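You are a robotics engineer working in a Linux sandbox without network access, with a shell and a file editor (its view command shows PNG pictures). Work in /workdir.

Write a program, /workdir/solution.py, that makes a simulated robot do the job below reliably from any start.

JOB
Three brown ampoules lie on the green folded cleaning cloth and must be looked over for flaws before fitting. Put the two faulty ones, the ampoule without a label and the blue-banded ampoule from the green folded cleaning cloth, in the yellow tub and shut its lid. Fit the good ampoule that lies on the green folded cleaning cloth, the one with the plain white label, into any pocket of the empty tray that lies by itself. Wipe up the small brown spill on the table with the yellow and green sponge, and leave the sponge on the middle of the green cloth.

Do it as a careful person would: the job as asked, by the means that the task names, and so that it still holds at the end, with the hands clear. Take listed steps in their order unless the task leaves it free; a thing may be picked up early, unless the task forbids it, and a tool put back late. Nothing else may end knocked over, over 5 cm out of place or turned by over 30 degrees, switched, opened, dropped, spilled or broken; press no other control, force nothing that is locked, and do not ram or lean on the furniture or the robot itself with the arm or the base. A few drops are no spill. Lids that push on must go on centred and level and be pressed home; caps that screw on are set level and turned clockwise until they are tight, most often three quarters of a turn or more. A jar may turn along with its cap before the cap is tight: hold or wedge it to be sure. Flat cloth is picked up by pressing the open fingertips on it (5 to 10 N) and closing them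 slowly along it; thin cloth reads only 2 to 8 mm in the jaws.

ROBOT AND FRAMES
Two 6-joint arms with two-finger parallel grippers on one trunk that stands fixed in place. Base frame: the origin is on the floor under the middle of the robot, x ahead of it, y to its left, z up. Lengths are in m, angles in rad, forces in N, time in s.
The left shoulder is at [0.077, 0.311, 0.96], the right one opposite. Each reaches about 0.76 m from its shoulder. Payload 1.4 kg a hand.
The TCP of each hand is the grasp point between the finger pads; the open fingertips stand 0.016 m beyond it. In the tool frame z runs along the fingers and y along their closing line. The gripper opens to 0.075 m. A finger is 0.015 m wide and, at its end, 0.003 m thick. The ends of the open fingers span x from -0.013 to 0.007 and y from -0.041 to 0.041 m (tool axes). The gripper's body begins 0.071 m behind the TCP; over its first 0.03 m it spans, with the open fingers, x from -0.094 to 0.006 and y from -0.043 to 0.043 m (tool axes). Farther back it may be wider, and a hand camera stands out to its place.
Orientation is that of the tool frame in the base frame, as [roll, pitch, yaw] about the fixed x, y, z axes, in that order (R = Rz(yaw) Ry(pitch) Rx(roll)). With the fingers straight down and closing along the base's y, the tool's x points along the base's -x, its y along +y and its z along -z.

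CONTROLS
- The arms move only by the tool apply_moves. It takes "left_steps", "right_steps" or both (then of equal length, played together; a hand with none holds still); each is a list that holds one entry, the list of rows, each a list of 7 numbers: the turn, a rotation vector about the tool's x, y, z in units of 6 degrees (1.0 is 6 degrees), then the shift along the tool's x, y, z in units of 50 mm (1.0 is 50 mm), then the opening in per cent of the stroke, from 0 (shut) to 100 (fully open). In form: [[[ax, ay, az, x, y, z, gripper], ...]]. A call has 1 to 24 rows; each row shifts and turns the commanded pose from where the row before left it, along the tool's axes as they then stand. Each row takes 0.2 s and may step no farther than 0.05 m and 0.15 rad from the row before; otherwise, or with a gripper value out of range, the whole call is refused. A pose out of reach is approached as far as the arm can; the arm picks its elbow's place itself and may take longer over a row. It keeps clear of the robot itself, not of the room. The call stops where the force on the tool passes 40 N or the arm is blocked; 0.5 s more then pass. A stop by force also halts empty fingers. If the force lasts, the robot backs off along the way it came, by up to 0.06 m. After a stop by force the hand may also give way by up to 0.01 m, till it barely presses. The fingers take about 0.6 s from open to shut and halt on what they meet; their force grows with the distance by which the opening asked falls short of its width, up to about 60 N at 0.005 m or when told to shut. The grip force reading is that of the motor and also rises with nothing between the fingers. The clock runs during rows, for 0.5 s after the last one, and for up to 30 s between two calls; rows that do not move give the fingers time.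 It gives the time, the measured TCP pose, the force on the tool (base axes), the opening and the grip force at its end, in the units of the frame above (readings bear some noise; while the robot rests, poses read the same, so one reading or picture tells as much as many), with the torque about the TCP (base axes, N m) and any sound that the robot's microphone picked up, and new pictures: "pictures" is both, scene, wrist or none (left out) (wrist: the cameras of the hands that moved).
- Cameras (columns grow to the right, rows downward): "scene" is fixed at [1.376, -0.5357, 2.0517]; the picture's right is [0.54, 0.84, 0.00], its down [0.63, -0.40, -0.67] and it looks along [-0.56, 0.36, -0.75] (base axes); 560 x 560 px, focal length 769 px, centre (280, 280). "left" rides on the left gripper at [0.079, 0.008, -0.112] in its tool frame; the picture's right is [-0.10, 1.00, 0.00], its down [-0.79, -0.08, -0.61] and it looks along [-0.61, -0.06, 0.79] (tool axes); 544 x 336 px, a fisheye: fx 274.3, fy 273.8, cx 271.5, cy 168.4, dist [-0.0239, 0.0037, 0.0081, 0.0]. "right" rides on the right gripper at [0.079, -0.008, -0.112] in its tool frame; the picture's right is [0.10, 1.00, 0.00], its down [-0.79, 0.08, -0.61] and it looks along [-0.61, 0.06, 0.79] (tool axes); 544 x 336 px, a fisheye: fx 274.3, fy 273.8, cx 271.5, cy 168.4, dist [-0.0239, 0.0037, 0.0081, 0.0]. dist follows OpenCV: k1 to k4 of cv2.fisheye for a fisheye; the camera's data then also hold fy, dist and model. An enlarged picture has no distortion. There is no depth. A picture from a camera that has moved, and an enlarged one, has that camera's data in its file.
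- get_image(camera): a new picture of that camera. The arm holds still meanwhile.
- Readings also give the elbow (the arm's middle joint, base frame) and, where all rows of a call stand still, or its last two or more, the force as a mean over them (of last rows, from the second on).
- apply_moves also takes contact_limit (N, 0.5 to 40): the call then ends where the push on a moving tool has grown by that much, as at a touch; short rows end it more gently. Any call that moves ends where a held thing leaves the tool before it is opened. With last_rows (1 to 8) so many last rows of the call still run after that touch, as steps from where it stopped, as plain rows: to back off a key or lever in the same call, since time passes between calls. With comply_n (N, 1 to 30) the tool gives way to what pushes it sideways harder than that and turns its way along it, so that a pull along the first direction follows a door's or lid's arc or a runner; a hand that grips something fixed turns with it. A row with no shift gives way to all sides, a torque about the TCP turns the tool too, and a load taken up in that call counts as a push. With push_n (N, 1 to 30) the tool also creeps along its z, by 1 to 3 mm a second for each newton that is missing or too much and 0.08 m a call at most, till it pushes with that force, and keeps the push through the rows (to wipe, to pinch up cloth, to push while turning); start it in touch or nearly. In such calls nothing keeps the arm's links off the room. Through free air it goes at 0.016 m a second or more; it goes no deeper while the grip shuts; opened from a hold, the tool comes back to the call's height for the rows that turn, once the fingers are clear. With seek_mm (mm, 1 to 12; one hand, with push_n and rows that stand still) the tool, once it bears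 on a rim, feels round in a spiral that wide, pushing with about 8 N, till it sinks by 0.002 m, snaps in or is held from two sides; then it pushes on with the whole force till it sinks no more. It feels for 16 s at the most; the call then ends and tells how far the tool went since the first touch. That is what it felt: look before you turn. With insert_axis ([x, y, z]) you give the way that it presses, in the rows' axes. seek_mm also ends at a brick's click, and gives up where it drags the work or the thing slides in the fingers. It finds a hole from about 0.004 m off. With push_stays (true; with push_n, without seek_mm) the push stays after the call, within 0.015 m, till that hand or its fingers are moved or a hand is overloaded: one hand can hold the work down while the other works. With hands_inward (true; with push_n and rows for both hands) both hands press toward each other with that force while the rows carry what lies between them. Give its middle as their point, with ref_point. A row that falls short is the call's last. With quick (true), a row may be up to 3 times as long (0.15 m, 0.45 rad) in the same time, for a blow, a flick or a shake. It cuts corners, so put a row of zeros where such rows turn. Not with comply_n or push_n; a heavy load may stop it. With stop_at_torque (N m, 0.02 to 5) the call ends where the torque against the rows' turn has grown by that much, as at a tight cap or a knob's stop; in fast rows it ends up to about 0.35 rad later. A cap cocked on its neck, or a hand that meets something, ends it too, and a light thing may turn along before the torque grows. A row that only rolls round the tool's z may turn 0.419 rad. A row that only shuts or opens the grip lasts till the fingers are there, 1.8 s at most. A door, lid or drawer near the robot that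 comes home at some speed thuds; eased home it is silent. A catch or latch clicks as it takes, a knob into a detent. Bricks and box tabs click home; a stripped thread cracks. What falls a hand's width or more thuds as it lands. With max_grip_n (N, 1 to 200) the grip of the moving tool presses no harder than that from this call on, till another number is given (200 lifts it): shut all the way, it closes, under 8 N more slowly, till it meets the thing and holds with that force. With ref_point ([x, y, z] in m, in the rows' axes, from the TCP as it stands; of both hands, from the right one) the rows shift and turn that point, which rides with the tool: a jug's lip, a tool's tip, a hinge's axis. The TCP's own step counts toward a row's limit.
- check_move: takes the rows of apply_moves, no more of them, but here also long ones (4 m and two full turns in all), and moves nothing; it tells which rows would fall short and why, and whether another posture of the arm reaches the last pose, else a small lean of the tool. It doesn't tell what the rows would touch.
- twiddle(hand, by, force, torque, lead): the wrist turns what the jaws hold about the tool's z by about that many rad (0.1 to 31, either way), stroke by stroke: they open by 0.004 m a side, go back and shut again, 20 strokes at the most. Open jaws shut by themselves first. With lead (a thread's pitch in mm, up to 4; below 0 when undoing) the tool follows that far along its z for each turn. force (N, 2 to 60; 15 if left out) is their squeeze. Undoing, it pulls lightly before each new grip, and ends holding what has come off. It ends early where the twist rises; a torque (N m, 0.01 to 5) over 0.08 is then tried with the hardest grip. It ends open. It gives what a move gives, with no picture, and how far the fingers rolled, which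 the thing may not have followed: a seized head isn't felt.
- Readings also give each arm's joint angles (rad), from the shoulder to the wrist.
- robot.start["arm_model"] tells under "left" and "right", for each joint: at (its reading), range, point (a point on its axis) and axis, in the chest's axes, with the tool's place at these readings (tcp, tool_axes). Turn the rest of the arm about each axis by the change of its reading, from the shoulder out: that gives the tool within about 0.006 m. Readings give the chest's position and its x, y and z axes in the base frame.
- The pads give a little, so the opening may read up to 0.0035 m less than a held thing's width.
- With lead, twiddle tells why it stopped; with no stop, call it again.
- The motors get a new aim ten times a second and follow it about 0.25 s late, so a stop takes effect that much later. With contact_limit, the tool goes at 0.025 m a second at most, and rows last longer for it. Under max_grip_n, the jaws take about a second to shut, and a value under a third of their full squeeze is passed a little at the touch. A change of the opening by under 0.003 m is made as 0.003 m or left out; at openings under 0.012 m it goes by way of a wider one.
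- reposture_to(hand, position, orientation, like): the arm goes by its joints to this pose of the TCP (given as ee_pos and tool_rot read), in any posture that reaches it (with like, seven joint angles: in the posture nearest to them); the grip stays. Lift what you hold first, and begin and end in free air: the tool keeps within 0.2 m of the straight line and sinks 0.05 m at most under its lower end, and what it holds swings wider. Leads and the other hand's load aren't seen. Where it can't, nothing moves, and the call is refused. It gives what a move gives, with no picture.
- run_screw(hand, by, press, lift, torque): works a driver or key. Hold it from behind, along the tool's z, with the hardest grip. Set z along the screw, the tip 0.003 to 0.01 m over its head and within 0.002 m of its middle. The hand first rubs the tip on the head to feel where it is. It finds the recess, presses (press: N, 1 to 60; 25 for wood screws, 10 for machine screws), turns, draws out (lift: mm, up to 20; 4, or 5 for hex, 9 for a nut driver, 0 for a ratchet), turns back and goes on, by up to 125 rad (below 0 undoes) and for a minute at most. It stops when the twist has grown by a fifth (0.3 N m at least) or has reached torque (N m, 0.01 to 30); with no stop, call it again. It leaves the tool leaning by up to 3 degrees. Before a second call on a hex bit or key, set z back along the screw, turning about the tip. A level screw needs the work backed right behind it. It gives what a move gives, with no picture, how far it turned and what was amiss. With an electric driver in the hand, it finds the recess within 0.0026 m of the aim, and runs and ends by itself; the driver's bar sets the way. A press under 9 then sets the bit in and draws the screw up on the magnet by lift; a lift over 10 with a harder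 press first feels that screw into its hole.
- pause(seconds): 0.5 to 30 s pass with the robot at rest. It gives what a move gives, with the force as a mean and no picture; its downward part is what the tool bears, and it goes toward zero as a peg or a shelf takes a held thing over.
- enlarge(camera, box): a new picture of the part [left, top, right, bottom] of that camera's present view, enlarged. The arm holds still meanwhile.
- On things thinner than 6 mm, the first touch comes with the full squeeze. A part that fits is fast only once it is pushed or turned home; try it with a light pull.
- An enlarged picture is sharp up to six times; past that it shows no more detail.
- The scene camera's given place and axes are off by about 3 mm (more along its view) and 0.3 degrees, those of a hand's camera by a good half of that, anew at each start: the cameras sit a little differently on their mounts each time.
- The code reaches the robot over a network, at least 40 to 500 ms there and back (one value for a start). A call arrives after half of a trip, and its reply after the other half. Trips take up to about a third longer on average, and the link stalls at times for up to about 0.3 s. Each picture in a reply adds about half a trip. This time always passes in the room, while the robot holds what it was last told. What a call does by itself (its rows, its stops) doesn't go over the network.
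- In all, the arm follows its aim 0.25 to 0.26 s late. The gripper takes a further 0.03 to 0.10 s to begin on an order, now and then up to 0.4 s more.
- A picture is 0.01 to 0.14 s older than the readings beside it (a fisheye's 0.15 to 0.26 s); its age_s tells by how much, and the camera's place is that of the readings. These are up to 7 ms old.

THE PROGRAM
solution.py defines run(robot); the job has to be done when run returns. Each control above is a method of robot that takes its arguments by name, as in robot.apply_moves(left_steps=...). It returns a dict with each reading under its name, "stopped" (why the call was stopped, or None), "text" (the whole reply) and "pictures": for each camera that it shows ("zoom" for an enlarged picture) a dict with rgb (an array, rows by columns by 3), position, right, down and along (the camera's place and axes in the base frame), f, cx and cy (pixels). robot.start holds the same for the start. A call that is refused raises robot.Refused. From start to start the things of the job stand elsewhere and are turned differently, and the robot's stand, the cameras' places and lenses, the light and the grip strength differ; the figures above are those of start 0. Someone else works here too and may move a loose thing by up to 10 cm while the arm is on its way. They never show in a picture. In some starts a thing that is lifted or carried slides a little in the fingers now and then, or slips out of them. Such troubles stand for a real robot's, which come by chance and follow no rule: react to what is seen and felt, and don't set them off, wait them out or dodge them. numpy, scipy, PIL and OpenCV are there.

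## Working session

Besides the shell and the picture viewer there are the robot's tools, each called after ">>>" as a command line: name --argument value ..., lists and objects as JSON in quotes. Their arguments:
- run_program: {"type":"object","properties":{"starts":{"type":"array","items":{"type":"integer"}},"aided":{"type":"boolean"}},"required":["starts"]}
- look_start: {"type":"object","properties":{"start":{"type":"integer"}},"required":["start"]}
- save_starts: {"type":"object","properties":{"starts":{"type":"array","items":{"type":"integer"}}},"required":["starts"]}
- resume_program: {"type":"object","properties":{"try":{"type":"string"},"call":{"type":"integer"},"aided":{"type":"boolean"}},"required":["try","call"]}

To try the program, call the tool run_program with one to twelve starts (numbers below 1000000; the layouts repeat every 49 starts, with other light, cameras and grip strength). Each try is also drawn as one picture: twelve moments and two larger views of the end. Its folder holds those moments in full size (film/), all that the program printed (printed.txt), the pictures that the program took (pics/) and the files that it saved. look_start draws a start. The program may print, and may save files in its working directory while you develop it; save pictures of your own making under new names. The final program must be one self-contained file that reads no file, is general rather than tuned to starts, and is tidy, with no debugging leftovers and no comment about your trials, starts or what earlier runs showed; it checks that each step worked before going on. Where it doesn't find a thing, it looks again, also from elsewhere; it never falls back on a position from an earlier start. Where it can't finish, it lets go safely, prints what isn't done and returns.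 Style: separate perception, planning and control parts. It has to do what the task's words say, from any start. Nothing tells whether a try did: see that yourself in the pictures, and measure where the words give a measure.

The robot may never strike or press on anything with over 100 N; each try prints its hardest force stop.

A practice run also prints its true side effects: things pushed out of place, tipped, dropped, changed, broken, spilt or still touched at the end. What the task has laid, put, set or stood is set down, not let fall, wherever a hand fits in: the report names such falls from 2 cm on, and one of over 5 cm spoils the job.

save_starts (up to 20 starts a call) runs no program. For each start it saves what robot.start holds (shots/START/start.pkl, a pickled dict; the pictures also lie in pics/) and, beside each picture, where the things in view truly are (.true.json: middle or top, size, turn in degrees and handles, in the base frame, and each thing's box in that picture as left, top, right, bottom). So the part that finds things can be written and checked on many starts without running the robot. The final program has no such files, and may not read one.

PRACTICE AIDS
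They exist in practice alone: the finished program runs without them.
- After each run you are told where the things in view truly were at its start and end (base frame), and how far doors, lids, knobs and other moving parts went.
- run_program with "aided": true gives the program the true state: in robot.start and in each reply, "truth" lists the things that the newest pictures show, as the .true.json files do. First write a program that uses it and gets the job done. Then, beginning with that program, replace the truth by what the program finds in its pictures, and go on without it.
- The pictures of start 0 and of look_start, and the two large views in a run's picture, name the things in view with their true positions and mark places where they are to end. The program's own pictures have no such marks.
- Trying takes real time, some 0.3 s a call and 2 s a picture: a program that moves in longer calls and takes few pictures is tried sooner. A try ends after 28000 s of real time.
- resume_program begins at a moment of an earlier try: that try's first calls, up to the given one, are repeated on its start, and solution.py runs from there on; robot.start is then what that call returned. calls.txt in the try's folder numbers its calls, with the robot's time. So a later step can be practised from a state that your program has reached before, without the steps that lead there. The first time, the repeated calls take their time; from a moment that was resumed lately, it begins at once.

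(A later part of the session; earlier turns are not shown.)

View /tmp/v.png

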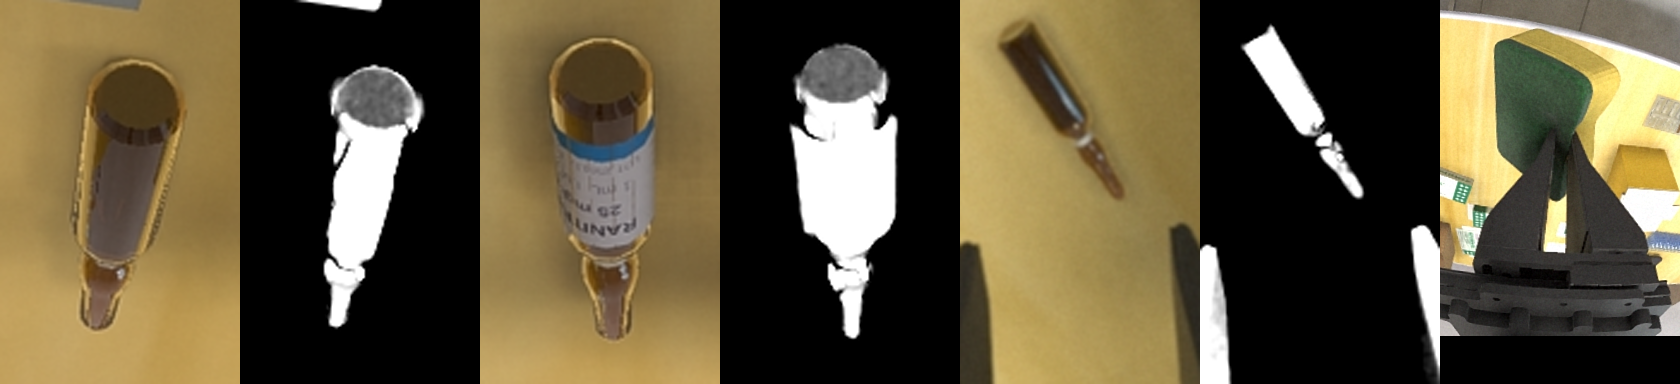

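```bash
cd /workdir && wc -l src/*.py && cat src/a_head.py src/b1_geometry.py src/b2_shapes.py src/c_camera.py
```

```text
    8 src/a_head.py
  134 src/b1_geometry.py
   95 src/b2_shapes.py
  121 src/c_camera.py
  268 src/d_finding.py
  127 src/d_world.py
  328 src/e_planning.py
  151 src/f_control.py
  467 src/g_job.py
 1699 total
"""Ampoule inspection job for a two-armed robot."""
from dataclasses import dataclass, replace

import cv2
import numpy as np
from scipy import ndimage, optimize
from scipy.spatial.transform import Rotation


# =============================================================================
# Geometry and kinematics
# =============================================================================

UP = np.array([0.0, 0.0, 1.0])
HANDS = ("left", "right")
SHOULDER_AXIS = {"left": np.array([0.06, 0.3, 0.96]), "right": np.array([0.06, -0.3, 0.96])}
SHOULDER_OFFSET, UPPER_ARM, FOREARM, FOREARM_CRANK, WRIST_LINK = 0.02, 0.264, 0.2522, 0.2402, 0.0741
WRIST_IN_TOOL = np.array([-0.044, 0.0, -0.1662])
TIP_IN_TOOL = np.array([0.0, 0.0, 0.016])
STROKE = 0.075
JOINT_LOW = np.array([-2.0, -1.45, 0.36, -1.47, -1.45, -1.99])
JOINT_HIGH = np.array([2.0, 1.98, 2.72, 1.47, 1.45, 1.99])


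def unit(v):
    v = np.asarray(v, float)
    return v / np.maximum(np.linalg.norm(v, axis=-1, keepdims=True), 1e-12)


def wrap(angle, period=2 * np.pi):
    return (angle + period / 2) % period - period / 2


def heading(yaw):
    yaw = np.asarray(yaw, float)
    return np.stack([np.cos(yaw), np.sin(yaw), np.zeros_like(yaw)], axis=-1)


def turn(rotvec):
    return Rotation.from_rotvec(rotvec).as_matrix()


def turn_of(matrix):
    return Rotation.from_matrix(matrix).as_rotvec()


def frame(position, rotation=np.eye(3)):
    """Homogeneous pose, or a stack of them."""
    position, rotation = np.asarray(position, float), np.asarray(rotation, float)
    pose = np.zeros(np.broadcast_shapes(position.shape[:-1], rotation.shape[:-2]) + (4, 4))
    pose[..., :3, :3], pose[..., :3, 3], pose[..., 3, 3] = rotation, position, 1.0
    return pose


def carry(pose, points):
    """Points given in a pose's own axes, expressed in its parent's."""
    return np.asarray(points) @ np.swapaxes(pose[..., :3, :3], -1, -2) + (
        pose[..., None, :3, 3] if pose.ndim > 2 and np.ndim(points) > 1 else pose[..., :3, 3])


def shifted(pose, shift):
    moved = pose.copy()
    moved[..., :3, 3] += shift
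    return moved


def tool_rotation(yaw, tilt, lean=0.0):
    """Fingers down, then tilted toward the heading `yaw` and leant to its left."""
    angles = np.stack(np.broadcast_arrays(yaw, np.negative(tilt), lean), axis=-1).astype(float)
    return Rotation.from_euler("ZYX", angles).as_matrix() @ np.diag([-1.0, 1.0, -1.0])


def tool_pose(point, rotation, in_tool=TIP_IN_TOOL):
    """The tool pose that brings a point of the tool (by default the fingertips) to `point`."""
    return frame(np.asarray(point) - rotation @ in_tool, rotation)


def tip_of(pose):
    return pose[..., :3, 3] + pose[..., :3, :3] @ TIP_IN_TOOL


def true_pose(reading, slant):
    """Where a tool stands whose reading is off by `slant`: a tilt about x and y, and a height."""
    return frame(reading[..., :3, 3] + slant[2] * UP, turn([slant[0], slant[1], 0.0]) @ reading[..., :3, :3])


def gap_between(a, b):
    """Distance and angle between two poses."""
    return np.linalg.norm(a[:3, 3] - b[:3, 3]), np.linalg.norm(turn_of(a[:3, :3].T @ b[:3, :3]))


def line_between(a, b, step, angle_step=0.11):
    """Poses from a (left out) to b with the fingertips on a straight line."""
    start, end, twist = tip_of(a), tip_of(b), turn_of(a[:3, :3].T @ b[:3, :3])
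    count = int(np.ceil(max(np.linalg.norm(end - start) / step, np.linalg.norm(twist) / angle_step, 1)))
    share = np.arange(1, count + 1)[:, None] / count
    return tool_pose(start + share * (end - start), a[:3, :3] @ turn(share * twist))


def bearing(hand, point):
    """The heading in which an arm reaches out to a point."""
    return np.arctan2(*(point - SHOULDER_AXIS[hand])[1::-1])


def solve_arm(hand, pose):
    """Joint angles (base, shoulder, elbow bend, wrist pitch, wrist yaw, roll) for tool poses."""
    x, z = pose[..., :3, 0], pose[..., :3, 2]
    wrist = pose[..., :3, 3] + pose[..., :3, :3] @ WRIST_IN_TOOL - SHOULDER_AXIS[hand]
    base = np.arctan2(wrist[..., 1], wrist[..., 0])
    out, side = heading(base), heading(base + np.pi / 2)
    sideways = np.sum(z * side, axis=-1)
    link = unit(z - sideways[..., None] * side)
    knuckle = wrist - WRIST_LINK * link
    reach, height = np.sum(knuckle * out, axis=-1) - SHOULDER_OFFSET, knuckle[..., 2]
    cosine = (reach ** 2 + height ** 2 - UPPER_ARM ** 2 - FOREARM ** 2) / (2 * UPPER_ARM * FOREARM)
    bend = np.arccos(np.clip(cosine, -1, 1))
    shoulder = np.arctan2(reach, height) - np.arctan2(FOREARM * np.sin(bend), UPPER_ARM + FOREARM * np.cos(bend))
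    pitch = np.arctan2(-link[..., 2], np.sum(link * out, axis=-1)) - (shoulder + bend + FOREARM_CRANK - np.pi / 2)
    across = np.cross(side, link)
    roll = np.arctan2(np.sum(x * np.cross(z, across), axis=-1), np.sum(x * across, axis=-1))
    return np.stack([base, shoulder, bend, wrap(pitch), np.arcsin(np.clip(sideways, -1, 1)), roll], axis=-1)


def arm_links(hand, joints):
    """Elbow, knuckle (wrist pitch joint), wrist yaw axis and tool pose for joint angles."""
    base, shoulder, bend, pitch, yaw, roll = np.moveaxis(np.asarray(joints)[..., None], -2, 0)
    out, side = heading(base[..., 0]), heading(base[..., 0] + np.pi / 2)
    elbow = SHOULDER_AXIS[hand] + (SHOULDER_OFFSET + UPPER_ARM * np.sin(shoulder)) * out
    elbow = elbow + UPPER_ARM * np.cos(shoulder) * UP
    knuckle = elbow + FOREARM * (np.sin(shoulder + bend) * out + np.cos(shoulder + bend) * UP)
    slope = shoulder + bend + FOREARM_CRANK - np.pi / 2 + pitch
    link = np.cos(slope) * out - np.sin(slope) * UP
    z, across = np.cos(yaw) * link + np.sin(yaw) * side, np.cross(side, link)
    x = np.cos(roll) * across + np.sin(roll) * np.cross(z, across)
    rotation = np.stack([x, np.cross(z, x), z], axis=-1)
    return elbow, knuckle, across, frame(knuckle + WRIST_LINK * link - rotation @ WRIST_IN_TOOL, rotation)


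def joint_margin(joints):
    """How far (rad) the joints stay inside their working ranges; negative when out of reach."""
    return np.minimum(joints - JOINT_LOW, JOINT_HIGH - joints).min(axis=-1)



# =============================================================================
# Shapes of the gripper and of the things (own axes, z = 0 where a thing rests)
# =============================================================================

TABLE_Z = 0.72
CLOTH_HALF, CLOTH_HEIGHT = (0.081, 0.082), 0.020
SPONGE_HALF, SPONGE_HEIGHT = (0.045, 0.030), 0.032
TRAY_HALF, TRAY_HEIGHT, TRAY_SKIRT = (0.030, 0.071), 0.007, 0.002      # x runs along the pockets, foot end first
POCKETS = (np.arange(10) - 4.5) * 0.013
SEATED_HEIGHT = 0.006
TUB_HALF, TUB_HEIGHT, TUB_WALL = (0.0425, 0.055), 0.095, 0.003      # x points at the hinge
HINGE = np.array([0.045, 0.0, TUB_HEIGHT])
LID_LENGTH, LID_HALF_WIDTH, LID_THICKNESS, TAB_LENGTH, TAB_HALF_WIDTH = 0.088, 0.056, 0.004, 0.100, 0.015
AMPOULE_RADIUS = 0.0052                               # x runs from foot to tip; profiles are (x, radius)
AMPOULE_FOOT = np.array([[-25, 3.6], [-23.9, 4.95], [-20.2, 4.95]]) / 1000
AMPOULE_BODY = np.array([[-25, 3.6], [-23.9, 5.0], [0.0, 5.1], [2.3, 4.1], [4.7, 2.5]]) / 1000
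AMPOULE_HEAD = np.array([[6.2, 2.4], [9.8, 3.1], [23.8, 1.9], [25, 0.9]]) / 1000
FINGER_SECTIONS = np.array([[16, -6, 2.5], [0, -20, 5.0], [-8, -28, 6.5], [-35, -54, 19], [-42, -66, 22.5],
                            [-52, -96, 27], [-64, -96, 27]]) / 1000      # (z, back edge x, thickness)
FINGER_FRONT = 0.006


@dataclass(frozen=True)
class Thing:
    """Where something lies. `lid` is the tub's opening angle, `ground` what the thing rests on."""
    kind: str
    position: np.ndarray
    yaw: float = 0.0
    lid: float = 0.0
    ground: str = "table"

    @property
    def pose(self):
        return frame(self.position, turn(self.yaw * UP))


def lattice(*axes):
    return np.stack(np.meshgrid(*axes, indexing="ij"), axis=-1).reshape(-1, len(axes)).astype(float)


def span(low, high, spacing):
    return np.linspace(low, high, int(np.ceil(abs(high - low) / spacing)) + 1)


def sheet_of(half, z, spacing, inset=0.0):
    """Points that fill a level rectangle."""
    return lattice(*(span(inset - h, h - inset, spacing) for h in half), [z])


def rim_of(half, z, spacing, outset=0.0):
    """Points along the border of a level rectangle."""
    points = sheet_of(half, z, spacing, -outset)
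    return points[np.any(np.abs(points[:, :2]) > np.add(half, outset - 1e-6), axis=1)]


def block(half, low, high, bevel=0.0):
    """Corners of an upright block with bevelled upright edges."""
    x, y = half
    return np.unique(np.vstack([lattice([-x, x], [bevel - y, y - bevel], [low, high]),
                                lattice([bevel - x, x - bevel], [-y, y], [low, high])]), axis=0)


def revolved(profile, count=24):
    angle = np.arange(count) * 2 * np.pi / count
    return np.vstack([np.column_stack([np.full(count, x), r * np.cos(angle), r * np.sin(angle)]) for x, r in profile])


def lid_frame(angle):
    """The lid's axes in the tub's: x from the hinge to the tab, z out of its outer face."""
    angle = np.asarray(angle, float)
    zero = np.zeros_like(angle)
    return frame(HINGE, turn(np.stack([zero, angle, zero], axis=-1)) @ np.diag([-1.0, -1.0, 1.0]))


def lid_corners(angle):
    return carry(lid_frame(angle), lattice([0.003, LID_LENGTH], [-LID_HALF_WIDTH, LID_HALF_WIDTH], [0, LID_THICKNESS]))


def finger_points(side, opening, spacing):
    """Points on one finger's edges and outer face, in tool axes."""
    points = []
    for z in np.unique(np.concatenate([span(0.016, -0.064, spacing), FINGER_SECTIONS[:, 0]]).round(4)):
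        back, thickness = (np.interp(-z, -FINGER_SECTIONS[:, 0], FINGER_SECTIONS[:, k]) for k in (1, 2))
        points += [lattice(span(back, FINGER_FRONT, 2 * spacing), [opening / 2 + thickness], [z]),
                   lattice([back, FINGER_FRONT], [opening / 2], [z])]
    return np.vstack(points) * [1, side, 1]


def palm_points(spacing):
    """Points on the gripper's body, in tool axes."""
    half = (0.0515, 0.043)
    return np.vstack([rim_of(half, z, spacing) for z in (-0.062, -0.075, -0.088)]
                     + [sheet_of(half, -0.062, 1.5 * spacing, 0.015)]) + [-0.0455, 0, 0]


# =============================================================================
# Perception: cameras and colours
# =============================================================================

class Camera:
    """A pinhole or fisheye camera at a pose (axes: right, down, along)."""

    def __init__(self, picture):
        axes = np.column_stack([picture["right"], picture["down"], picture["along"]])
        self.pose = frame(picture["position"], Rotation.from_matrix(axes).as_matrix())
        self.focal = np.array([picture["f"], picture.get("fy", picture["f"])])
        self.centre = np.array([picture["cx"], picture["cy"]]) - 0.5
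        self.size = np.array(picture["rgb"].shape[1::-1])
        self.lens = None
        if picture.get("model") == "fisheye":
            angle = np.linspace(0, 1.5, 300)
            self.lens = angle, angle * np.polyval([*picture["dist"][::-1], 1.0], angle ** 2)

    def project(self, points, pose=None):
        """Pixels of points in the base frame."""
        pose = self.pose if pose is None else pose
        local = (np.asarray(points) - pose[:3, 3]) @ pose[:3, :3]
        if self.lens is None:
            flat = local[..., :2] / np.maximum(local[..., 2:], 1e-3)
        else:
            off_axis = np.arctan2(np.linalg.norm(local[..., :2], axis=-1), local[..., 2])
            flat = unit(local[..., :2]) * np.interp(off_axis, *self.lens)[..., None]
        return self.centre + self.focal * flat

    def rays(self, pixels):
        """Unit directions, in the base frame, in which pixels look."""
        flat = (np.asarray(pixels, float) - self.centre) / self.focal
        if self.lens is not None:
            off_axis = np.interp(np.linalg.norm(flat, axis=-1), *self.lens[::-1])
            flat = unit(flat) * np.tan(off_axis)[..., None]
        return unit(np.concatenate([flat, np.ones_like(flat[..., :1])], axis=-1)) @ self.pose[:3, :3].T

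    def cast(self, pixels, height):
        """Where the pixels' rays meet a level plane."""
        rays = self.rays(pixels)
        return self.pose[:3, 3] + rays * (height - self.pose[2, 3]) / np.minimum(rays[..., 2:], -1e-3)

    def sees(self, pixels, border=0):
        return np.all((pixels >= border) & (pixels <= self.size - 1 - border), axis=-1)


def ramp(value, low, high):
    return np.clip((value - low) / (high - low), 0, 1)


def sample(image, pixels, outside=0.0):
    """Bilinear look-up of an image at a two-dimensional array of pixels."""
    return cv2.remap(image, pixels.astype(np.float32), None, cv2.INTER_LINEAR,
                     borderMode=cv2.BORDER_CONSTANT, borderValue=[outside] * 4)


class Shot:
    """A picture, with its colours measured against the wood of the table."""

    WOOD = np.array([0.12, -0.48, 0.0])      # log(R/G), log(B/G), log(G)
    CLOTH = np.array([-0.52, -0.50, -0.42])

    def __init__(self, picture, wrist=None, hiding=()):
        """`wrist` is the tool pose read with a hand camera's picture; `hiding` lists point sets in the way."""
        self.camera, self.wrist, self.slant = Camera(picture), wrist, np.zeros(3)
        self.mount = None if wrist is None else np.linalg.inv(wrist) @ self.camera.pose
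        self.clear = np.ones(picture["rgb"].shape[:2], np.float32)
        for points in hiding:
            cv2.fillConvexPoly(self.clear, cv2.convexHull(self.camera.project(points).round().astype(np.int32)), 0)
        margin = 2 * int(0.008 * self.camera.focal[0]) + 1
        self.clear = cv2.erode(self.clear, np.ones((margin, margin)))
        log = np.log(cv2.GaussianBlur(picture["rgb"].astype(np.float32), (0, 0), 0.7) + 4)
        self.tones = np.dstack([log[..., 0] - log[..., 1], log[..., 2] - log[..., 1], log[..., 1]])
        self.tones -= self._cast().astype(np.float32)
        self.colours = self._colours()

    def _cast(self):
        """The picture's colour cast and exposure, from the wood or else the cloth."""
        tones = self.tones[::3, ::3][self.clear[::3, ::3] > 0]
        red, blue, light = tones.T
        wood = (red > -0.06) & (red < 0.33) & (blue < -0.24) & (blue > -0.85) & (light > np.log(105))
        for mask, nominal in ((wood, self.WOOD), (red < -0.25, self.CLOTH)):
            if mask.mean() > 0.04:
                return np.median(tones[mask], axis=0) - nominal
        return np.array([0.0, 0.0, np.log(200)])

    def _colours(self):
        """For each colour, how well (0 to 1) every pixel shows it."""
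        red, blue, light = np.moveaxis(self.tones, -1, 0)
        neutral = ramp(-np.abs(red), -0.28, -0.16) * ramp(light, -1.2, -0.9)
        pale = neutral * ramp(blue, -0.38, -0.22)
        shaded_white = neutral * ramp(blue + 0.35 * np.clip(-light, 0, 0.4), -0.40, -0.26)
        mustard = ramp(-blue, 0.63, 0.85) * ramp(red, -0.12, -0.02)
        amber = ramp(red - blue, 0.35, 0.85) * ramp(light, -2.0, -1.5)
        wood = ramp(blue, -0.88, -0.70) * ramp(-blue, 0.20, 0.32) * ramp(red, -0.12, 0.0) * ramp(-red, -0.30, -0.20)
        wood *= ramp(light, -1.1, -0.8)
        not_green = ramp(red, -0.44, -0.24)
        return {
            "wood": wood, "not wood": 1 - wood, "amber": amber, "not amber": 1 - amber, "pale": pale,
            "green": ramp(-red, 0.10, 0.27) * ramp(-blue, 0.0, 0.12), "not green": not_green,
            "on cloth": not_green * (1 - wood * ramp(light, -0.7, -0.4)), "paper": neutral * ramp(blue - red, -0.25, -0.12),
            "plastic": pale * ramp(-light, -0.08, 0.04), "dark": ramp(-light, -0.7, 0.5),
            "mustard": mustard, "tub": np.maximum(mustard, 0.5 * shaded_white),
            "white": shaded_white, "lid": np.maximum(shaded_white, 0.5 * mustard),
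            "tea": ramp(red + 0.17 * blue, 0.055, 0.095) * ramp(-blue, 0.55, 0.70),
            "blue": ramp(blue - red, 0.35, 0.70) * ramp(blue, 0.05, 0.20),
        }

    def pose_with(self, slant):
        """The camera's pose if the hand truly stands `slant` off its reading."""
        return self.camera.pose if self.wrist is None else true_pose(self.wrist, slant) @ self.mount

    def take_slant(self, slant):
        self.slant, self.camera.pose = slant, self.pose_with(slant)

    def top_view(self, image, grid, height):
        """An image laid on a level plane; zero where the camera cannot see the plane."""
        pixels = self.camera.project(np.dstack([grid, np.full(grid.shape[:2], height)]))
        return sample(image * self.clear, pixels)
```

```bash
cd /workdir && cat src/d_finding.py src/d_world.py
```

```text
# =============================================================================
# Perception: finding things in a picture and fitting their outlines
# =============================================================================

WORK_AREA = np.array([[0.20, -0.56], [0.80, 0.42]])
NEAR_AREA = np.array([[0.20, -0.45], [0.62, 0.42]])      # where low work within easy reach lies
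SYMMETRY = {"cloth": np.pi / 2, "sponge": np.pi, "tray": np.pi, "spill": 0.0, "tub": 2 * np.pi, "ampoule": 2 * np.pi}
SURE_MATCH = {"cloth": 0.6, "sponge": 0.65, "tray": 0.6, "spill": 0.5, "tub": 0.45, "ampoule": 0.55}
RIM_SWELL = 0.025       # the glass's glow makes an ampoule look this much nearer than it is
AMPOULE_COLOURS = {"cloth": ("on cloth", "green", "not green"),      # ground: inside, around, within the outline
                   "table": ("not wood", "wood", "not wood"), "plastic": ("amber", "not amber", "amber")}


def patches_of(thing, toward=np.zeros(3)):
    """What a thing looks like from afar, to a camera that lies `toward`: (colour, weight, points on one level)."""
    if thing.kind == "sponge" and thing.ground == "cloth":
        walls = rim_of(SPONGE_HALF, 0, 0.003, -0.001)
        facing = (np.round(walls[:, :2] / SPONGE_HALF * 0.52) @ toward[:2]) >= 0.15 * np.linalg.norm(toward)
        return [*(("not green", 1, walls[facing] + z * UP) for z in (0.004, 0.021)),
                ("green", 1, rim_of(SPONGE_HALF, SPONGE_HEIGHT, 0.003, -0.003)),
                ("green", 1, rim_of(SPONGE_HALF, 0, 0.003, 0.006))]
    if thing.kind == "cloth":
        return [("green", 1, sheet_of(CLOTH_HALF, CLOTH_HEIGHT, 0.005, 0.008)),
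                ("not green", 0.4, rim_of(CLOTH_HALF, CLOTH_HEIGHT / 2, 0.003, 0.012))]
    if thing.kind == "sponge":
        return [("green", 1, sheet_of(SPONGE_HALF, SPONGE_HEIGHT, 0.003, 0.003)),
                ("not green", 1, rim_of(SPONGE_HALF, SPONGE_HEIGHT - 0.003, 0.003, 0.008))]
    if thing.kind == "tray":
        return [("plastic", 1, sheet_of(TRAY_HALF, TRAY_HEIGHT, 0.003, 0.003)),
                ("wood", 1, rim_of(TRAY_HALF, TRAY_HEIGHT, 0.003, 0.009))]
    if thing.kind == "spill":
        ring = heading(np.arange(48) * np.pi / 24)
        return [("tea", 1, np.vstack([ring * r for r in (0.004, 0.009, 0.014)])), ("wood", 0.6, ring * 0.034)]
    if thing.kind == "tub":
        across = span(0.005 - LID_HALF_WIDTH, LID_HALF_WIDTH - 0.005, 0.003)
        lid = [carry(lid_frame(thing.lid), lattice([out], across, [0.002])) for out in (0.02, 0.05, 0.08)]
        return ([("tub", 1, rim_of(TUB_HALF, z, 0.003, -0.005)) for z in (0.006, 0.045, 0.089)]
                + [("lid", 0.5, row) for row in lid])
    inside, around, _ = AMPOULE_COLOURS[thing.ground]
    body = lattice(span(-0.023, 0.002, 0.001), span(-0.0035, 0.0035, 0.001), [0])
    if inside == "amber":
        body = body[np.abs(body[:, 0] + 0.011) > 0.009]          # leaves out the label
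    beside = np.vstack([lattice(span(-0.024, 0.002, 0.001), [-0.0085, 0.0085], [0]),
                        lattice(span(0.008, 0.026, 0.001), [-0.0055, 0.0055], [0]),
                        lattice([-0.033, 0.030], span(-0.005, 0.005, 0.001), [0])])
    head = lattice(span(0.008, 0.022, 0.001), [-0.001, 0, 0.001], [0])
    return [(inside, 1, body), (inside, 0.6, head), (around, 1.6, beside)]


def parts_of(thing):
    """A thing's convex parts that have a sharp outline: (colour, corners in the base frame)."""
    parts = []
    if thing.kind == "sponge" and thing.ground != "cloth":
        parts = [("green", block(SPONGE_HALF, SPONGE_HEIGHT - 0.006, SPONGE_HEIGHT, 0.005))]
    elif thing.kind == "tray":
        parts = [("pale", block(TRAY_HALF, TRAY_HEIGHT - TRAY_SKIRT, TRAY_HEIGHT))]
    elif thing.kind == "tub":
        parts = [("mustard", block(TUB_HALF, 0.0, TUB_HEIGHT)), ("white", lid_corners(thing.lid))]
    elif thing.kind == "ampoule":
        colour = AMPOULE_COLOURS[thing.ground][2]
        parts = [(colour, revolved(AMPOULE_FOOT if colour == "amber" else AMPOULE_BODY)), (colour, revolved(AMPOULE_HEAD))]
    return [(colour, carry(thing.pose, corners)) for colour, corners in parts]


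def search(shot, thing, reach=None, count=1, avoid=()):
    """The best matches, as (score, thing), within `reach` of where `thing` lay or else anywhere.

    `avoid` lists (position, radius) of places to leave out.
    """
    cell = 0.0012 if thing.kind == "ampoule" else 0.003
    low, high = NEAR_AREA if thing.kind in ("cloth", "tray", "spill") else WORK_AREA
    if reach is not None:
        low, high = np.clip([thing.position[:2] - reach, thing.position[:2] + reach], low, high)
    patches = patches_of(thing)
    pad = int(max(np.linalg.norm(points[:, :2], axis=1).max() for _, _, points in patches) / cell) + 2
    axes = [np.arange(a - pad * cell, b + (pad + 1) * cell, cell) for a, b in zip(low, high)]
    grid = np.stack(np.meshgrid(*axes, indexing="ij"), axis=-1)
    views = [shot.top_view(2 * shot.colours[colour] - 1, grid, thing.position[2] + points[0, 2])
             for colour, _, points in patches]
    total, period = sum(weight for _, weight, _ in patches), SYMMETRY[thing.kind]
    best, best_yaw = np.full(grid.shape[:2], -1.0), np.zeros(grid.shape[:2])
    for yaw in thing.yaw + (wrap(np.arange(0, period - 0.01, np.pi / 24), period) if period else np.zeros(1)):
        score, toward = 0, (shot.camera.pose[:3, 3] - thing.position) @ turn(yaw * UP)
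        for view, (_, weight, points) in zip(views, patches_of(thing, toward)):
            kernel = np.zeros((2 * pad + 1,) * 2, np.float32)
            np.add.at(kernel, tuple(pad + np.round(points @ turn(yaw * UP)[:2].T / cell).astype(int).T), 1)
            score = score + cv2.filter2D(view, -1, kernel * (weight / total / max(len(points), 1)), borderType=0)
        if thing.kind == "tub" and reach:       # with its lid down it looks much the same from all sides
            score = score - 0.05 * abs(yaw - thing.yaw)
        best_yaw[score > best] = yaw
        best = np.maximum(best, score)
    best[np.any((grid < low - cell) | (grid > high + cell), axis=-1)] = -1
    for position, radius in avoid:
        best[np.linalg.norm(grid - position[:2], axis=-1) < radius] = -1
    found = []
    for _ in range(count):
        index = np.unravel_index(best.argmax(), best.shape)
        position, yaw = np.append(grid[index], thing.position[2]), best_yaw[index]
        found.append((best[index], replace(thing, position=position, yaw=yaw)))
        best[np.all(np.abs((grid - grid[index]) @ turn(yaw * UP)[:2, :2]) < (0.045, 0.009), axis=-1)] = -1
    return found


def silhouette(camera, pose, corners, count):
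    """Samples along a convex part's silhouette: weights on its corners, pixels and outward normals."""
    hull = cv2.convexHull(camera.project(corners, pose).astype(np.float32), returnPoints=False).ravel()
    after = np.roll(hull, -1)
    ends = np.cumsum(np.linalg.norm(corners[after] - corners[hull], axis=1))
    along = np.interp((np.arange(count) + 0.5) / count * ends[-1], np.append(0, ends), np.arange(len(hull) + 1))
    edge, share = along.astype(int), along % 1
    weights = np.zeros((count, len(corners)))
    weights[np.arange(count), hull[edge]] += 1 - share
    weights[np.arange(count), after[edge]] += share
    points = weights @ corners
    pixels = camera.project(points, pose)
    tangent = unit(camera.project(points + 1e-4 * unit(corners[after[edge]] - corners[hull[edge]]), pose) - pixels)
    return weights, pixels, tangent[:, ::-1] * [1, -1]


def find_edges(shot, colour, pixels, normals, reach):
    """Along each normal, within `reach` pixels: where the colour ends, how clearly, and whether it is in view."""
    offsets = np.arange(-int(reach) - 5, int(reach) + 6, dtype=float)
    track = pixels[:, None] + offsets[:, None] * normals[:, None]
    seen = sample(shot.clear, track) > 0.99
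    step = ndimage.correlate1d(sample(shot.colours[colour], track), np.array([1, 1, 1, 0, 0, 0, -1, -1, -1]) / 3)
    step *= ndimage.minimum_filter1d(seen, 7) & (np.abs(offsets) <= reach)
    peak = np.argmax(step * np.exp(-0.5 * (offsets / (reach + 1)) ** 2), axis=1)
    change = np.linalg.norm(np.gradient(sample(shot.tones, track), axis=1) * [1.5, 1.0, 0.3], axis=-1)
    pull = change ** 4 * (np.abs(offsets - offsets[peak, None]) <= 2) + 1e-12 * (offsets == offsets[peak, None])
    return pull @ offsets / pull.sum(axis=1), step[np.arange(len(peak)), peak], seen[:, len(offsets) // 2]


def overlapped(outlines, normals):
    """For all samples on convex outlines: whether they lie within another outline, which may hide them."""
    beyond = np.einsum("nk,pmk->npm", outlines.reshape(-1, 2), normals) - np.sum(outlines * normals, axis=-1)
    within = beyond.max(axis=-1) < 1.5
    within[np.arange(len(within)), np.repeat(np.arange(len(outlines)), outlines.shape[1])] = False
    return within.any(axis=1)


def fit_outline(shot, scene, spread, reaches, count=110):
    """Fit parameters so that the silhouettes lie on the picture's edges.

    `scene(parameters)` gives the camera's pose and the convex parts; the parameters start at zero
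    and are expected within `spread`. `reaches` (m) are the ever narrower bands searched for edges.
    Returns the parameters and, for each part, the share of its visible outline that the picture confirms.
    """
    camera, spread, values = shot.camera, np.asarray(spread), np.zeros(len(spread))
    for reach in (*reaches, reaches[-1]):
        pose, parts = scene(values)
        scale = camera.focal[0] / np.linalg.norm(parts[0][1].mean(axis=0) - pose[:3, 3])
        band = max(reach * scale, 2.0)
        weights, outlines, edges = [], [], []
        for colour, corners in parts:
            mix, pixels, normals = silhouette(camera, pose, corners, count)
            offset, strength, seen = find_edges(shot, colour, pixels, normals, band)
            weights.append(mix)
            outlines.append(pixels)
            edges.append((normals, np.sum(pixels * normals, axis=1) + offset, strength, seen))
        normals, target, strength, seen = (np.concatenate(column) for column in zip(*edges))

        def misfit(trial):
            trial_pose, trial_parts = scene(trial)
            points = np.vstack([mix @ corners for mix, (_, corners) in zip(weights, trial_parts)])
            return np.sum(camera.project(points, trial_pose) * normals, axis=1) - target

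        for _ in range(4):
            error = misfit(values)
            slope = np.column_stack([misfit(values + 1e-3 * row) - error for row in np.diag(spread)]) / 1e-3
            trust = 0.25 * ramp(strength, 0.25, 0.6) / (1 + (error / (0.35 * band)) ** 2) ** 2
            trust *= min(1.0, (reaches[-1] * scale + 2) / band) ** 2
            values = values - spread * np.linalg.solve(slope.T @ (trust[:, None] * slope) + np.eye(len(spread)),
                                                       slope.T @ (trust * error) + values / spread)
    confirmed = (strength > 0.3) & (np.abs(misfit(values)) < 0.6 * band)
    seen &= confirmed | ~overlapped(np.array(outlines), normals.reshape(-1, count, 2))
    confirmed, seen = (flags.reshape(-1, count).sum(axis=1) for flags in (confirmed, seen))
    return values, confirmed / np.maximum(seen, 0.4 * count)


def refine(shot, things):
    """Fit things that lie level, and with them the slant of the hand that took the picture.

    Returns the fitted things, how well the picture confirms each, and the slant.
    """
    fine = things[0].kind == "ampoule"

    def moved(values):
        return [replace(thing, position=thing.position + [x, y, 0], yaw=thing.yaw + yaw, lid=thing.lid + lid)
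                for thing, (x, y, yaw, lid) in zip(things, values[3:].reshape(-1, 4))]

    def scene(values):
        return shot.pose_with(shot.slant + values[:3]), [part for thing in moved(values) for part in parts_of(thing)]

    spread = ([0.01, 0.01, 0.004] if fine else [0.04, 0.04, 0.005]) + [0.02, 0.02, 0.2, 0.1] * len(things)
    reaches = (0.003, 0.002, 0.001, 0.0006) if fine else (0.012, 0.008, 0.004, 0.002, 0.0012)
    values, confirmed = fit_outline(shot, scene, spread, reaches)
    ends = np.cumsum([len(parts_of(thing)) for thing in things])
    return moved(values), [share.mean() for share in np.split(confirmed, ends[:-1])], shot.slant + values[:3]


def lid_angle(shot, tub):
    """The opening at which the lid of a located tub covers the most white and the least else."""
    evidence = (2 * shot.colours["white"] - 1) * shot.clear
    face = (0.1 * shot.camera.focal[0] / np.linalg.norm(tub.position + 0.1 * UP - shot.camera.pose[:3, 3])) ** 2

    def score(angle):
        outline = shot.camera.project(carry(tub.pose, lid_corners(angle))).round().astype(np.int32)
        covered = cv2.fillConvexPoly(np.zeros_like(evidence), cv2.convexHull(outline), 1)
        return np.sum(evidence * covered) / face - 0.04 * abs(angle - tub.lid)

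    return max(np.radians(np.arange(0, 126, 4)), key=score)


def read_label(shot, ampoule):
    """'bare', 'blue' or 'plain', from the colours along the side of the body that faces the camera."""
    facing = unit((shot.camera.pose[:3, 3] - ampoule.position) @ ampoule.pose[:3, :3] * [0, 1, 1])
    around = turn(span(-0.9, 0.9, 0.1)[:, None] * [1, 0, 0]) @ facing * AMPOULE_RADIUS
    along = span(-0.024, -0.004, 0.0004)
    pixels = shot.camera.project(carry(ampoule.pose, along[:, None, None] * [1, 0, 0] + around))
    band = ndimage.uniform_filter1d(sample(shot.colours["blue"], pixels).mean(axis=1), 4).max()
    paper = sample(shot.colours["paper"], pixels)[along > -0.015].mean()
    return "blue" if band > 0.4 else "plain" if paper > 0.45 else "bare"


def fit_ampoule(shot, lens, guess, play, parts):
    """Fit a labelled ampoule by two parts, foot and head. `lens` (the camera's pose) and `guess` share their axes.

    `play` tells how far the guess may be off along x, y and z and about y. Returns the pose and its quality.
    """
    def moved(pose, values):
        return frame(pose[:3, 3] + values[..., :3], turn(values[..., 3:] * [0, 1, 0]) @ pose[:3, :3])

    trials = moved(guess, lattice(*(span(-most, most, step) for most, step in zip(play, (0.001, 0.001, 0.0015, 0.075)))))
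    score = 0
    for (colour, corners), weight in zip(parts, (1.0, 0.8)):
        mix, _, normals = silhouette(shot.camera, lens, carry(guess, corners), 32)
        pixels = shot.camera.project(carry(trials, mix @ corners), lens)
        for side in (1, -1):
            shown = sample(shot.colours[colour], pixels - side * 0.006 * shot.camera.focal[0] * normals)
            score = score + side * weight * shown.mean(axis=1)
    best = trials[np.argmax(score)]

    def scene(values):
        return lens, [(colour, carry(moved(best, values), corners)) for colour, corners in parts]

    values, confirmed = fit_outline(shot, scene, np.clip(play, 1e-5, [0.003, 0.002, 0.003, 0.1]), (0.0015, 0.001, 0.0005))
    return moved(best, values), confirmed.mean()


def fit_held(shot, held):
    """The pose, in the tool's axes, of the ampoule between the fingers, and the fit's quality."""
    parts = [("amber", revolved(AMPOULE_FOOT)), ("dark", revolved(AMPOULE_HEAD))]
    pose, quality = fit_ampoule(shot, shot.mount, held, (0.012, 0.002, 0.006, 0.45), parts)
    ray, former = pose[:3, 3] - shot.mount[:3, 3], held[:3, 3] - shot.mount[:3, 3]
    depth = (np.linalg.norm(ray) * (1 + RIM_SWELL) + former @ unit(ray)) / 2       # one picture tells depth poorly
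    return frame(shot.mount[:3, 3] + depth * unit(ray), pose[:3, :3]), quality


def lies_seated(shot, tray, pocket):
    """Whether the picture shows an ampoule that lies flat in this pocket of the tray."""
    foot = revolved(AMPOULE_FOOT)
    parts = [("amber", foot[foot[:, 2] > -0.0015]), ("amber", revolved(AMPOULE_HEAD))]      # the tray hides the underside
    lens, seat = np.linalg.inv(tray.pose) @ shot.camera.pose, frame([0, pocket, SEATED_HEIGHT])
    pose, quality = fit_ampoule(shot, lens, seat, (0.015, 0.004, 0.0, 0.25), parts)
    along, across, slope = pose[0, 3], pose[1, 3] - pocket, np.degrees(pose[2, 0])
    return quality > 0.35 and -0.002 < along < 0.0033 and abs(across) < 0.002 and -5.5 < slope < 2.7


# =============================================================================
# Perception: what is known of the things
# =============================================================================

NAMES = ("cloth", "tub", "tray", "sponge", "spill")
LID_OPEN = np.radians(120)


class World:
    """The things by name, kept up to date from pictures. Ampoules go by their labels."""

    def __init__(self):
        self.things = {}

    def covers(self, name, point, margin=0.0):
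        """Whether a point lies over the cloth, the tray or the tub."""
        half = {"cloth": CLOTH_HALF, "tray": TRAY_HALF, "tub": TUB_HALF}[name]
        return name in self.things and np.all(np.abs(carry(np.linalg.inv(self.things[name].pose), point))[:2] < np.add(half, margin))

    def _match(self, shot, name, guess, reach):
        """The best match for a thing as (score, thing); the sponge may lie on the table or on the cloth."""
        cloth = self.things.get("cloth")
        if name != "sponge" or cloth is None:
            return search(shot, guess, reach)[0]
        on_table = replace(guess, position=np.append(guess.position[:2], TABLE_Z), ground="table")
        matches = search(shot, on_table, reach, avoid=[(cloth.position, 0.1)])
        if reach and self.covers("cloth", guess.position, 0.06):
            on_cloth = replace(guess, position=cloth.position + CLOTH_HEIGHT * UP, ground="cloth")
            matches += search(shot, on_cloth, 0.07)
        return max(matches, key=lambda match: match[0])

    def sight(self, shot, guesses, reach, lid_moved=False):
        """Find and fit things near their guesses. Returns those that the picture confirms; sets the shot's slant."""
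        matches = {name: self._match(shot, name, guess, reach) for name, guess in guesses.items()}
        if lid_moved and "tub" in matches:
            tub = matches["tub"][1]
            other = self._match(shot, "tub", replace(tub, lid=lid_angle(shot, tub)), reach)
            matches["tub"] = max(matches["tub"], other, key=lambda match: match[0] + refine(shot, [match[1]])[1][0])
        matches = {name: match for name, match in matches.items() if match[0] > SURE_MATCH[match[1].kind]}
        found = {name: thing for name, (_, thing) in matches.items() if not parts_of(thing)}
        sharp = [name for name in matches if name not in found]
        if sharp:
            fitted, qualities, slant = refine(shot, [matches[name][1] for name in sharp])
            good = {name: thing for name, thing, quality in zip(sharp, fitted, qualities)
                    if quality > 0.35 and quality + matches[name][0] > 1.15}
            if good and shot.wrist is not None:
                before = shot.camera.project([thing.position for thing in found.values()] or np.zeros((0, 3)))
                shot.take_slant(slant)
                found = {name: replace(thing, position=shot.camera.cast(pixel, thing.position[2]))
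                         for (name, thing), pixel in zip(found.items(), before)}
            found.update(good)
        if "tray" in found:                 # the pockets' wide ends face the robot
            found["tray"] = replace(found["tray"], yaw=wrap(found["tray"].yaw, np.pi))
        return found

    def survey(self, shot, names):
        """Search a whole picture for things. Returns the names that are still missing."""
        missing = []
        for name in names:
            guess = self.things.get(name) or Thing(name, TABLE_Z * UP, lid=LID_OPEN)
            found = self.sight(shot, {name: guess}, None)
            self.things.update(found)
            missing += [name] * (not found)
        return missing

    def observe(self, shot, target=None, lid_moved=False):
        """Bring the things near a hand's camera up to date. Returns the names that were seen."""
        camera = shot.camera
        guesses = {name: thing for name, thing in self.things.items() if name in NAMES and (name == target or (
            np.linalg.norm(thing.position - camera.pose[:3, 3]) < 0.4 and camera.sees(camera.project(thing.position), 20)))}
        found = self.sight(shot, guesses, 0.12, lid_moved)
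        self.things.update(found)
        return set(found)

    def notice_moves(self, shot):
        """Take over from the fixed camera what has clearly been moved."""
        for name in NAMES[:-1]:
            if name in self.things:
                thing = self.sight(shot, {name: self.things[name]}, 0.14).get(name)
                if thing and np.linalg.norm(thing.position - self.things[name].position) > 0.035:
                    self.things[name] = thing

    def observe_ampoules(self, shot, near, reach, wanted):
        """Find the ampoules around a place and read their labels. Returns whether `wanted` is among them."""
        levels = [("cloth", CLOTH_HEIGHT, None), ("table", 0.0, None), ("plastic", TRAY_HEIGHT - 0.004, "tray")]
        if self.things["tub"].lid < 0.2:
            levels.append(("plastic", TUB_HEIGHT + LID_THICKNESS, "tub"))
        for ground, height, support in levels:
            guess = Thing("ampoule", np.append(near[:2], TABLE_Z + height + AMPOULE_RADIUS), ground=ground)
            matches = [thing for score, thing in search(shot, guess, reach, 3)
                       if score > SURE_MATCH["ampoule"] and (support is None or self.covers(support, thing.position, 0.005))]
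            if matches:
                fitted, qualities, slant = refine(shot, matches)
                shot.take_slant(slant)
                seen = {read_label(shot, thing): thing for thing, quality in zip(fitted[::-1], qualities[::-1]) if quality > 0.3}
                self.things.update(seen if ground == "cloth" else {label: seen[label] for label in seen if label == wanted})
                if wanted in seen:
                    return True
        return False

    def free_places(self, shot, radius, name):
        """Places on bare wood, as rows of x, y, z, with `radius` of room around them."""
        cell = 0.005
        grid = np.stack(np.meshgrid(*(np.arange(a, b, cell) for a, b in NEAR_AREA.T), indexing="ij"), axis=-1)
        bare = shot.top_view(shot.colours["wood"], grid, TABLE_Z) > 0.4
        room = cell * ndimage.distance_transform_edt(np.pad(ndimage.binary_closing(bare), 1))[1:-1, 1:-1]
        places = grid[::3, ::3][room[::3, ::3] > radius]
        if "spill" in self.things and name != "spill":
            places = places[np.linalg.norm(places - self.things["spill"].position[:2], axis=1) > radius + 0.03]
        return np.column_stack([places, np.full(len(places), TABLE_Z)])


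def spill_left(shot, spill):
    """The area of the spill that a picture still shows, its middle, and whether its place is in plain view."""
    cell = 0.002
    grid = spill.position[:2] + np.stack(np.meshgrid(*[span(-0.08, 0.08, cell)] * 2, indexing="ij"), axis=-1)
    tea, wood = (shot.top_view(shot.colours[colour], grid, TABLE_Z) > 0.4 for colour in ("tea", "wood"))
    bare = ndimage.binary_fill_holes(ndimage.binary_opening(wood | tea))
    red, _, light = (view - ndimage.median_filter(view, 17) for view in
                     (shot.top_view(tone, grid, TABLE_Z) for tone in np.moveaxis(shot.tones, -1, 0)))
    away = np.linalg.norm(grid - spill.position[:2], axis=-1)
    stain = (tea | (light < -0.09) & (red > 0.03)) & ndimage.binary_erosion(bare, iterations=3) & (away < 0.055)
    stain = ndimage.binary_opening(stain, np.ones((2, 2)))
    middle = np.append(grid[stain].mean(axis=0), TABLE_Z) if stain.any() else spill.position
    return stain.sum() * cell ** 2, middle, bare[away < 0.04].mean() > 0.97
```

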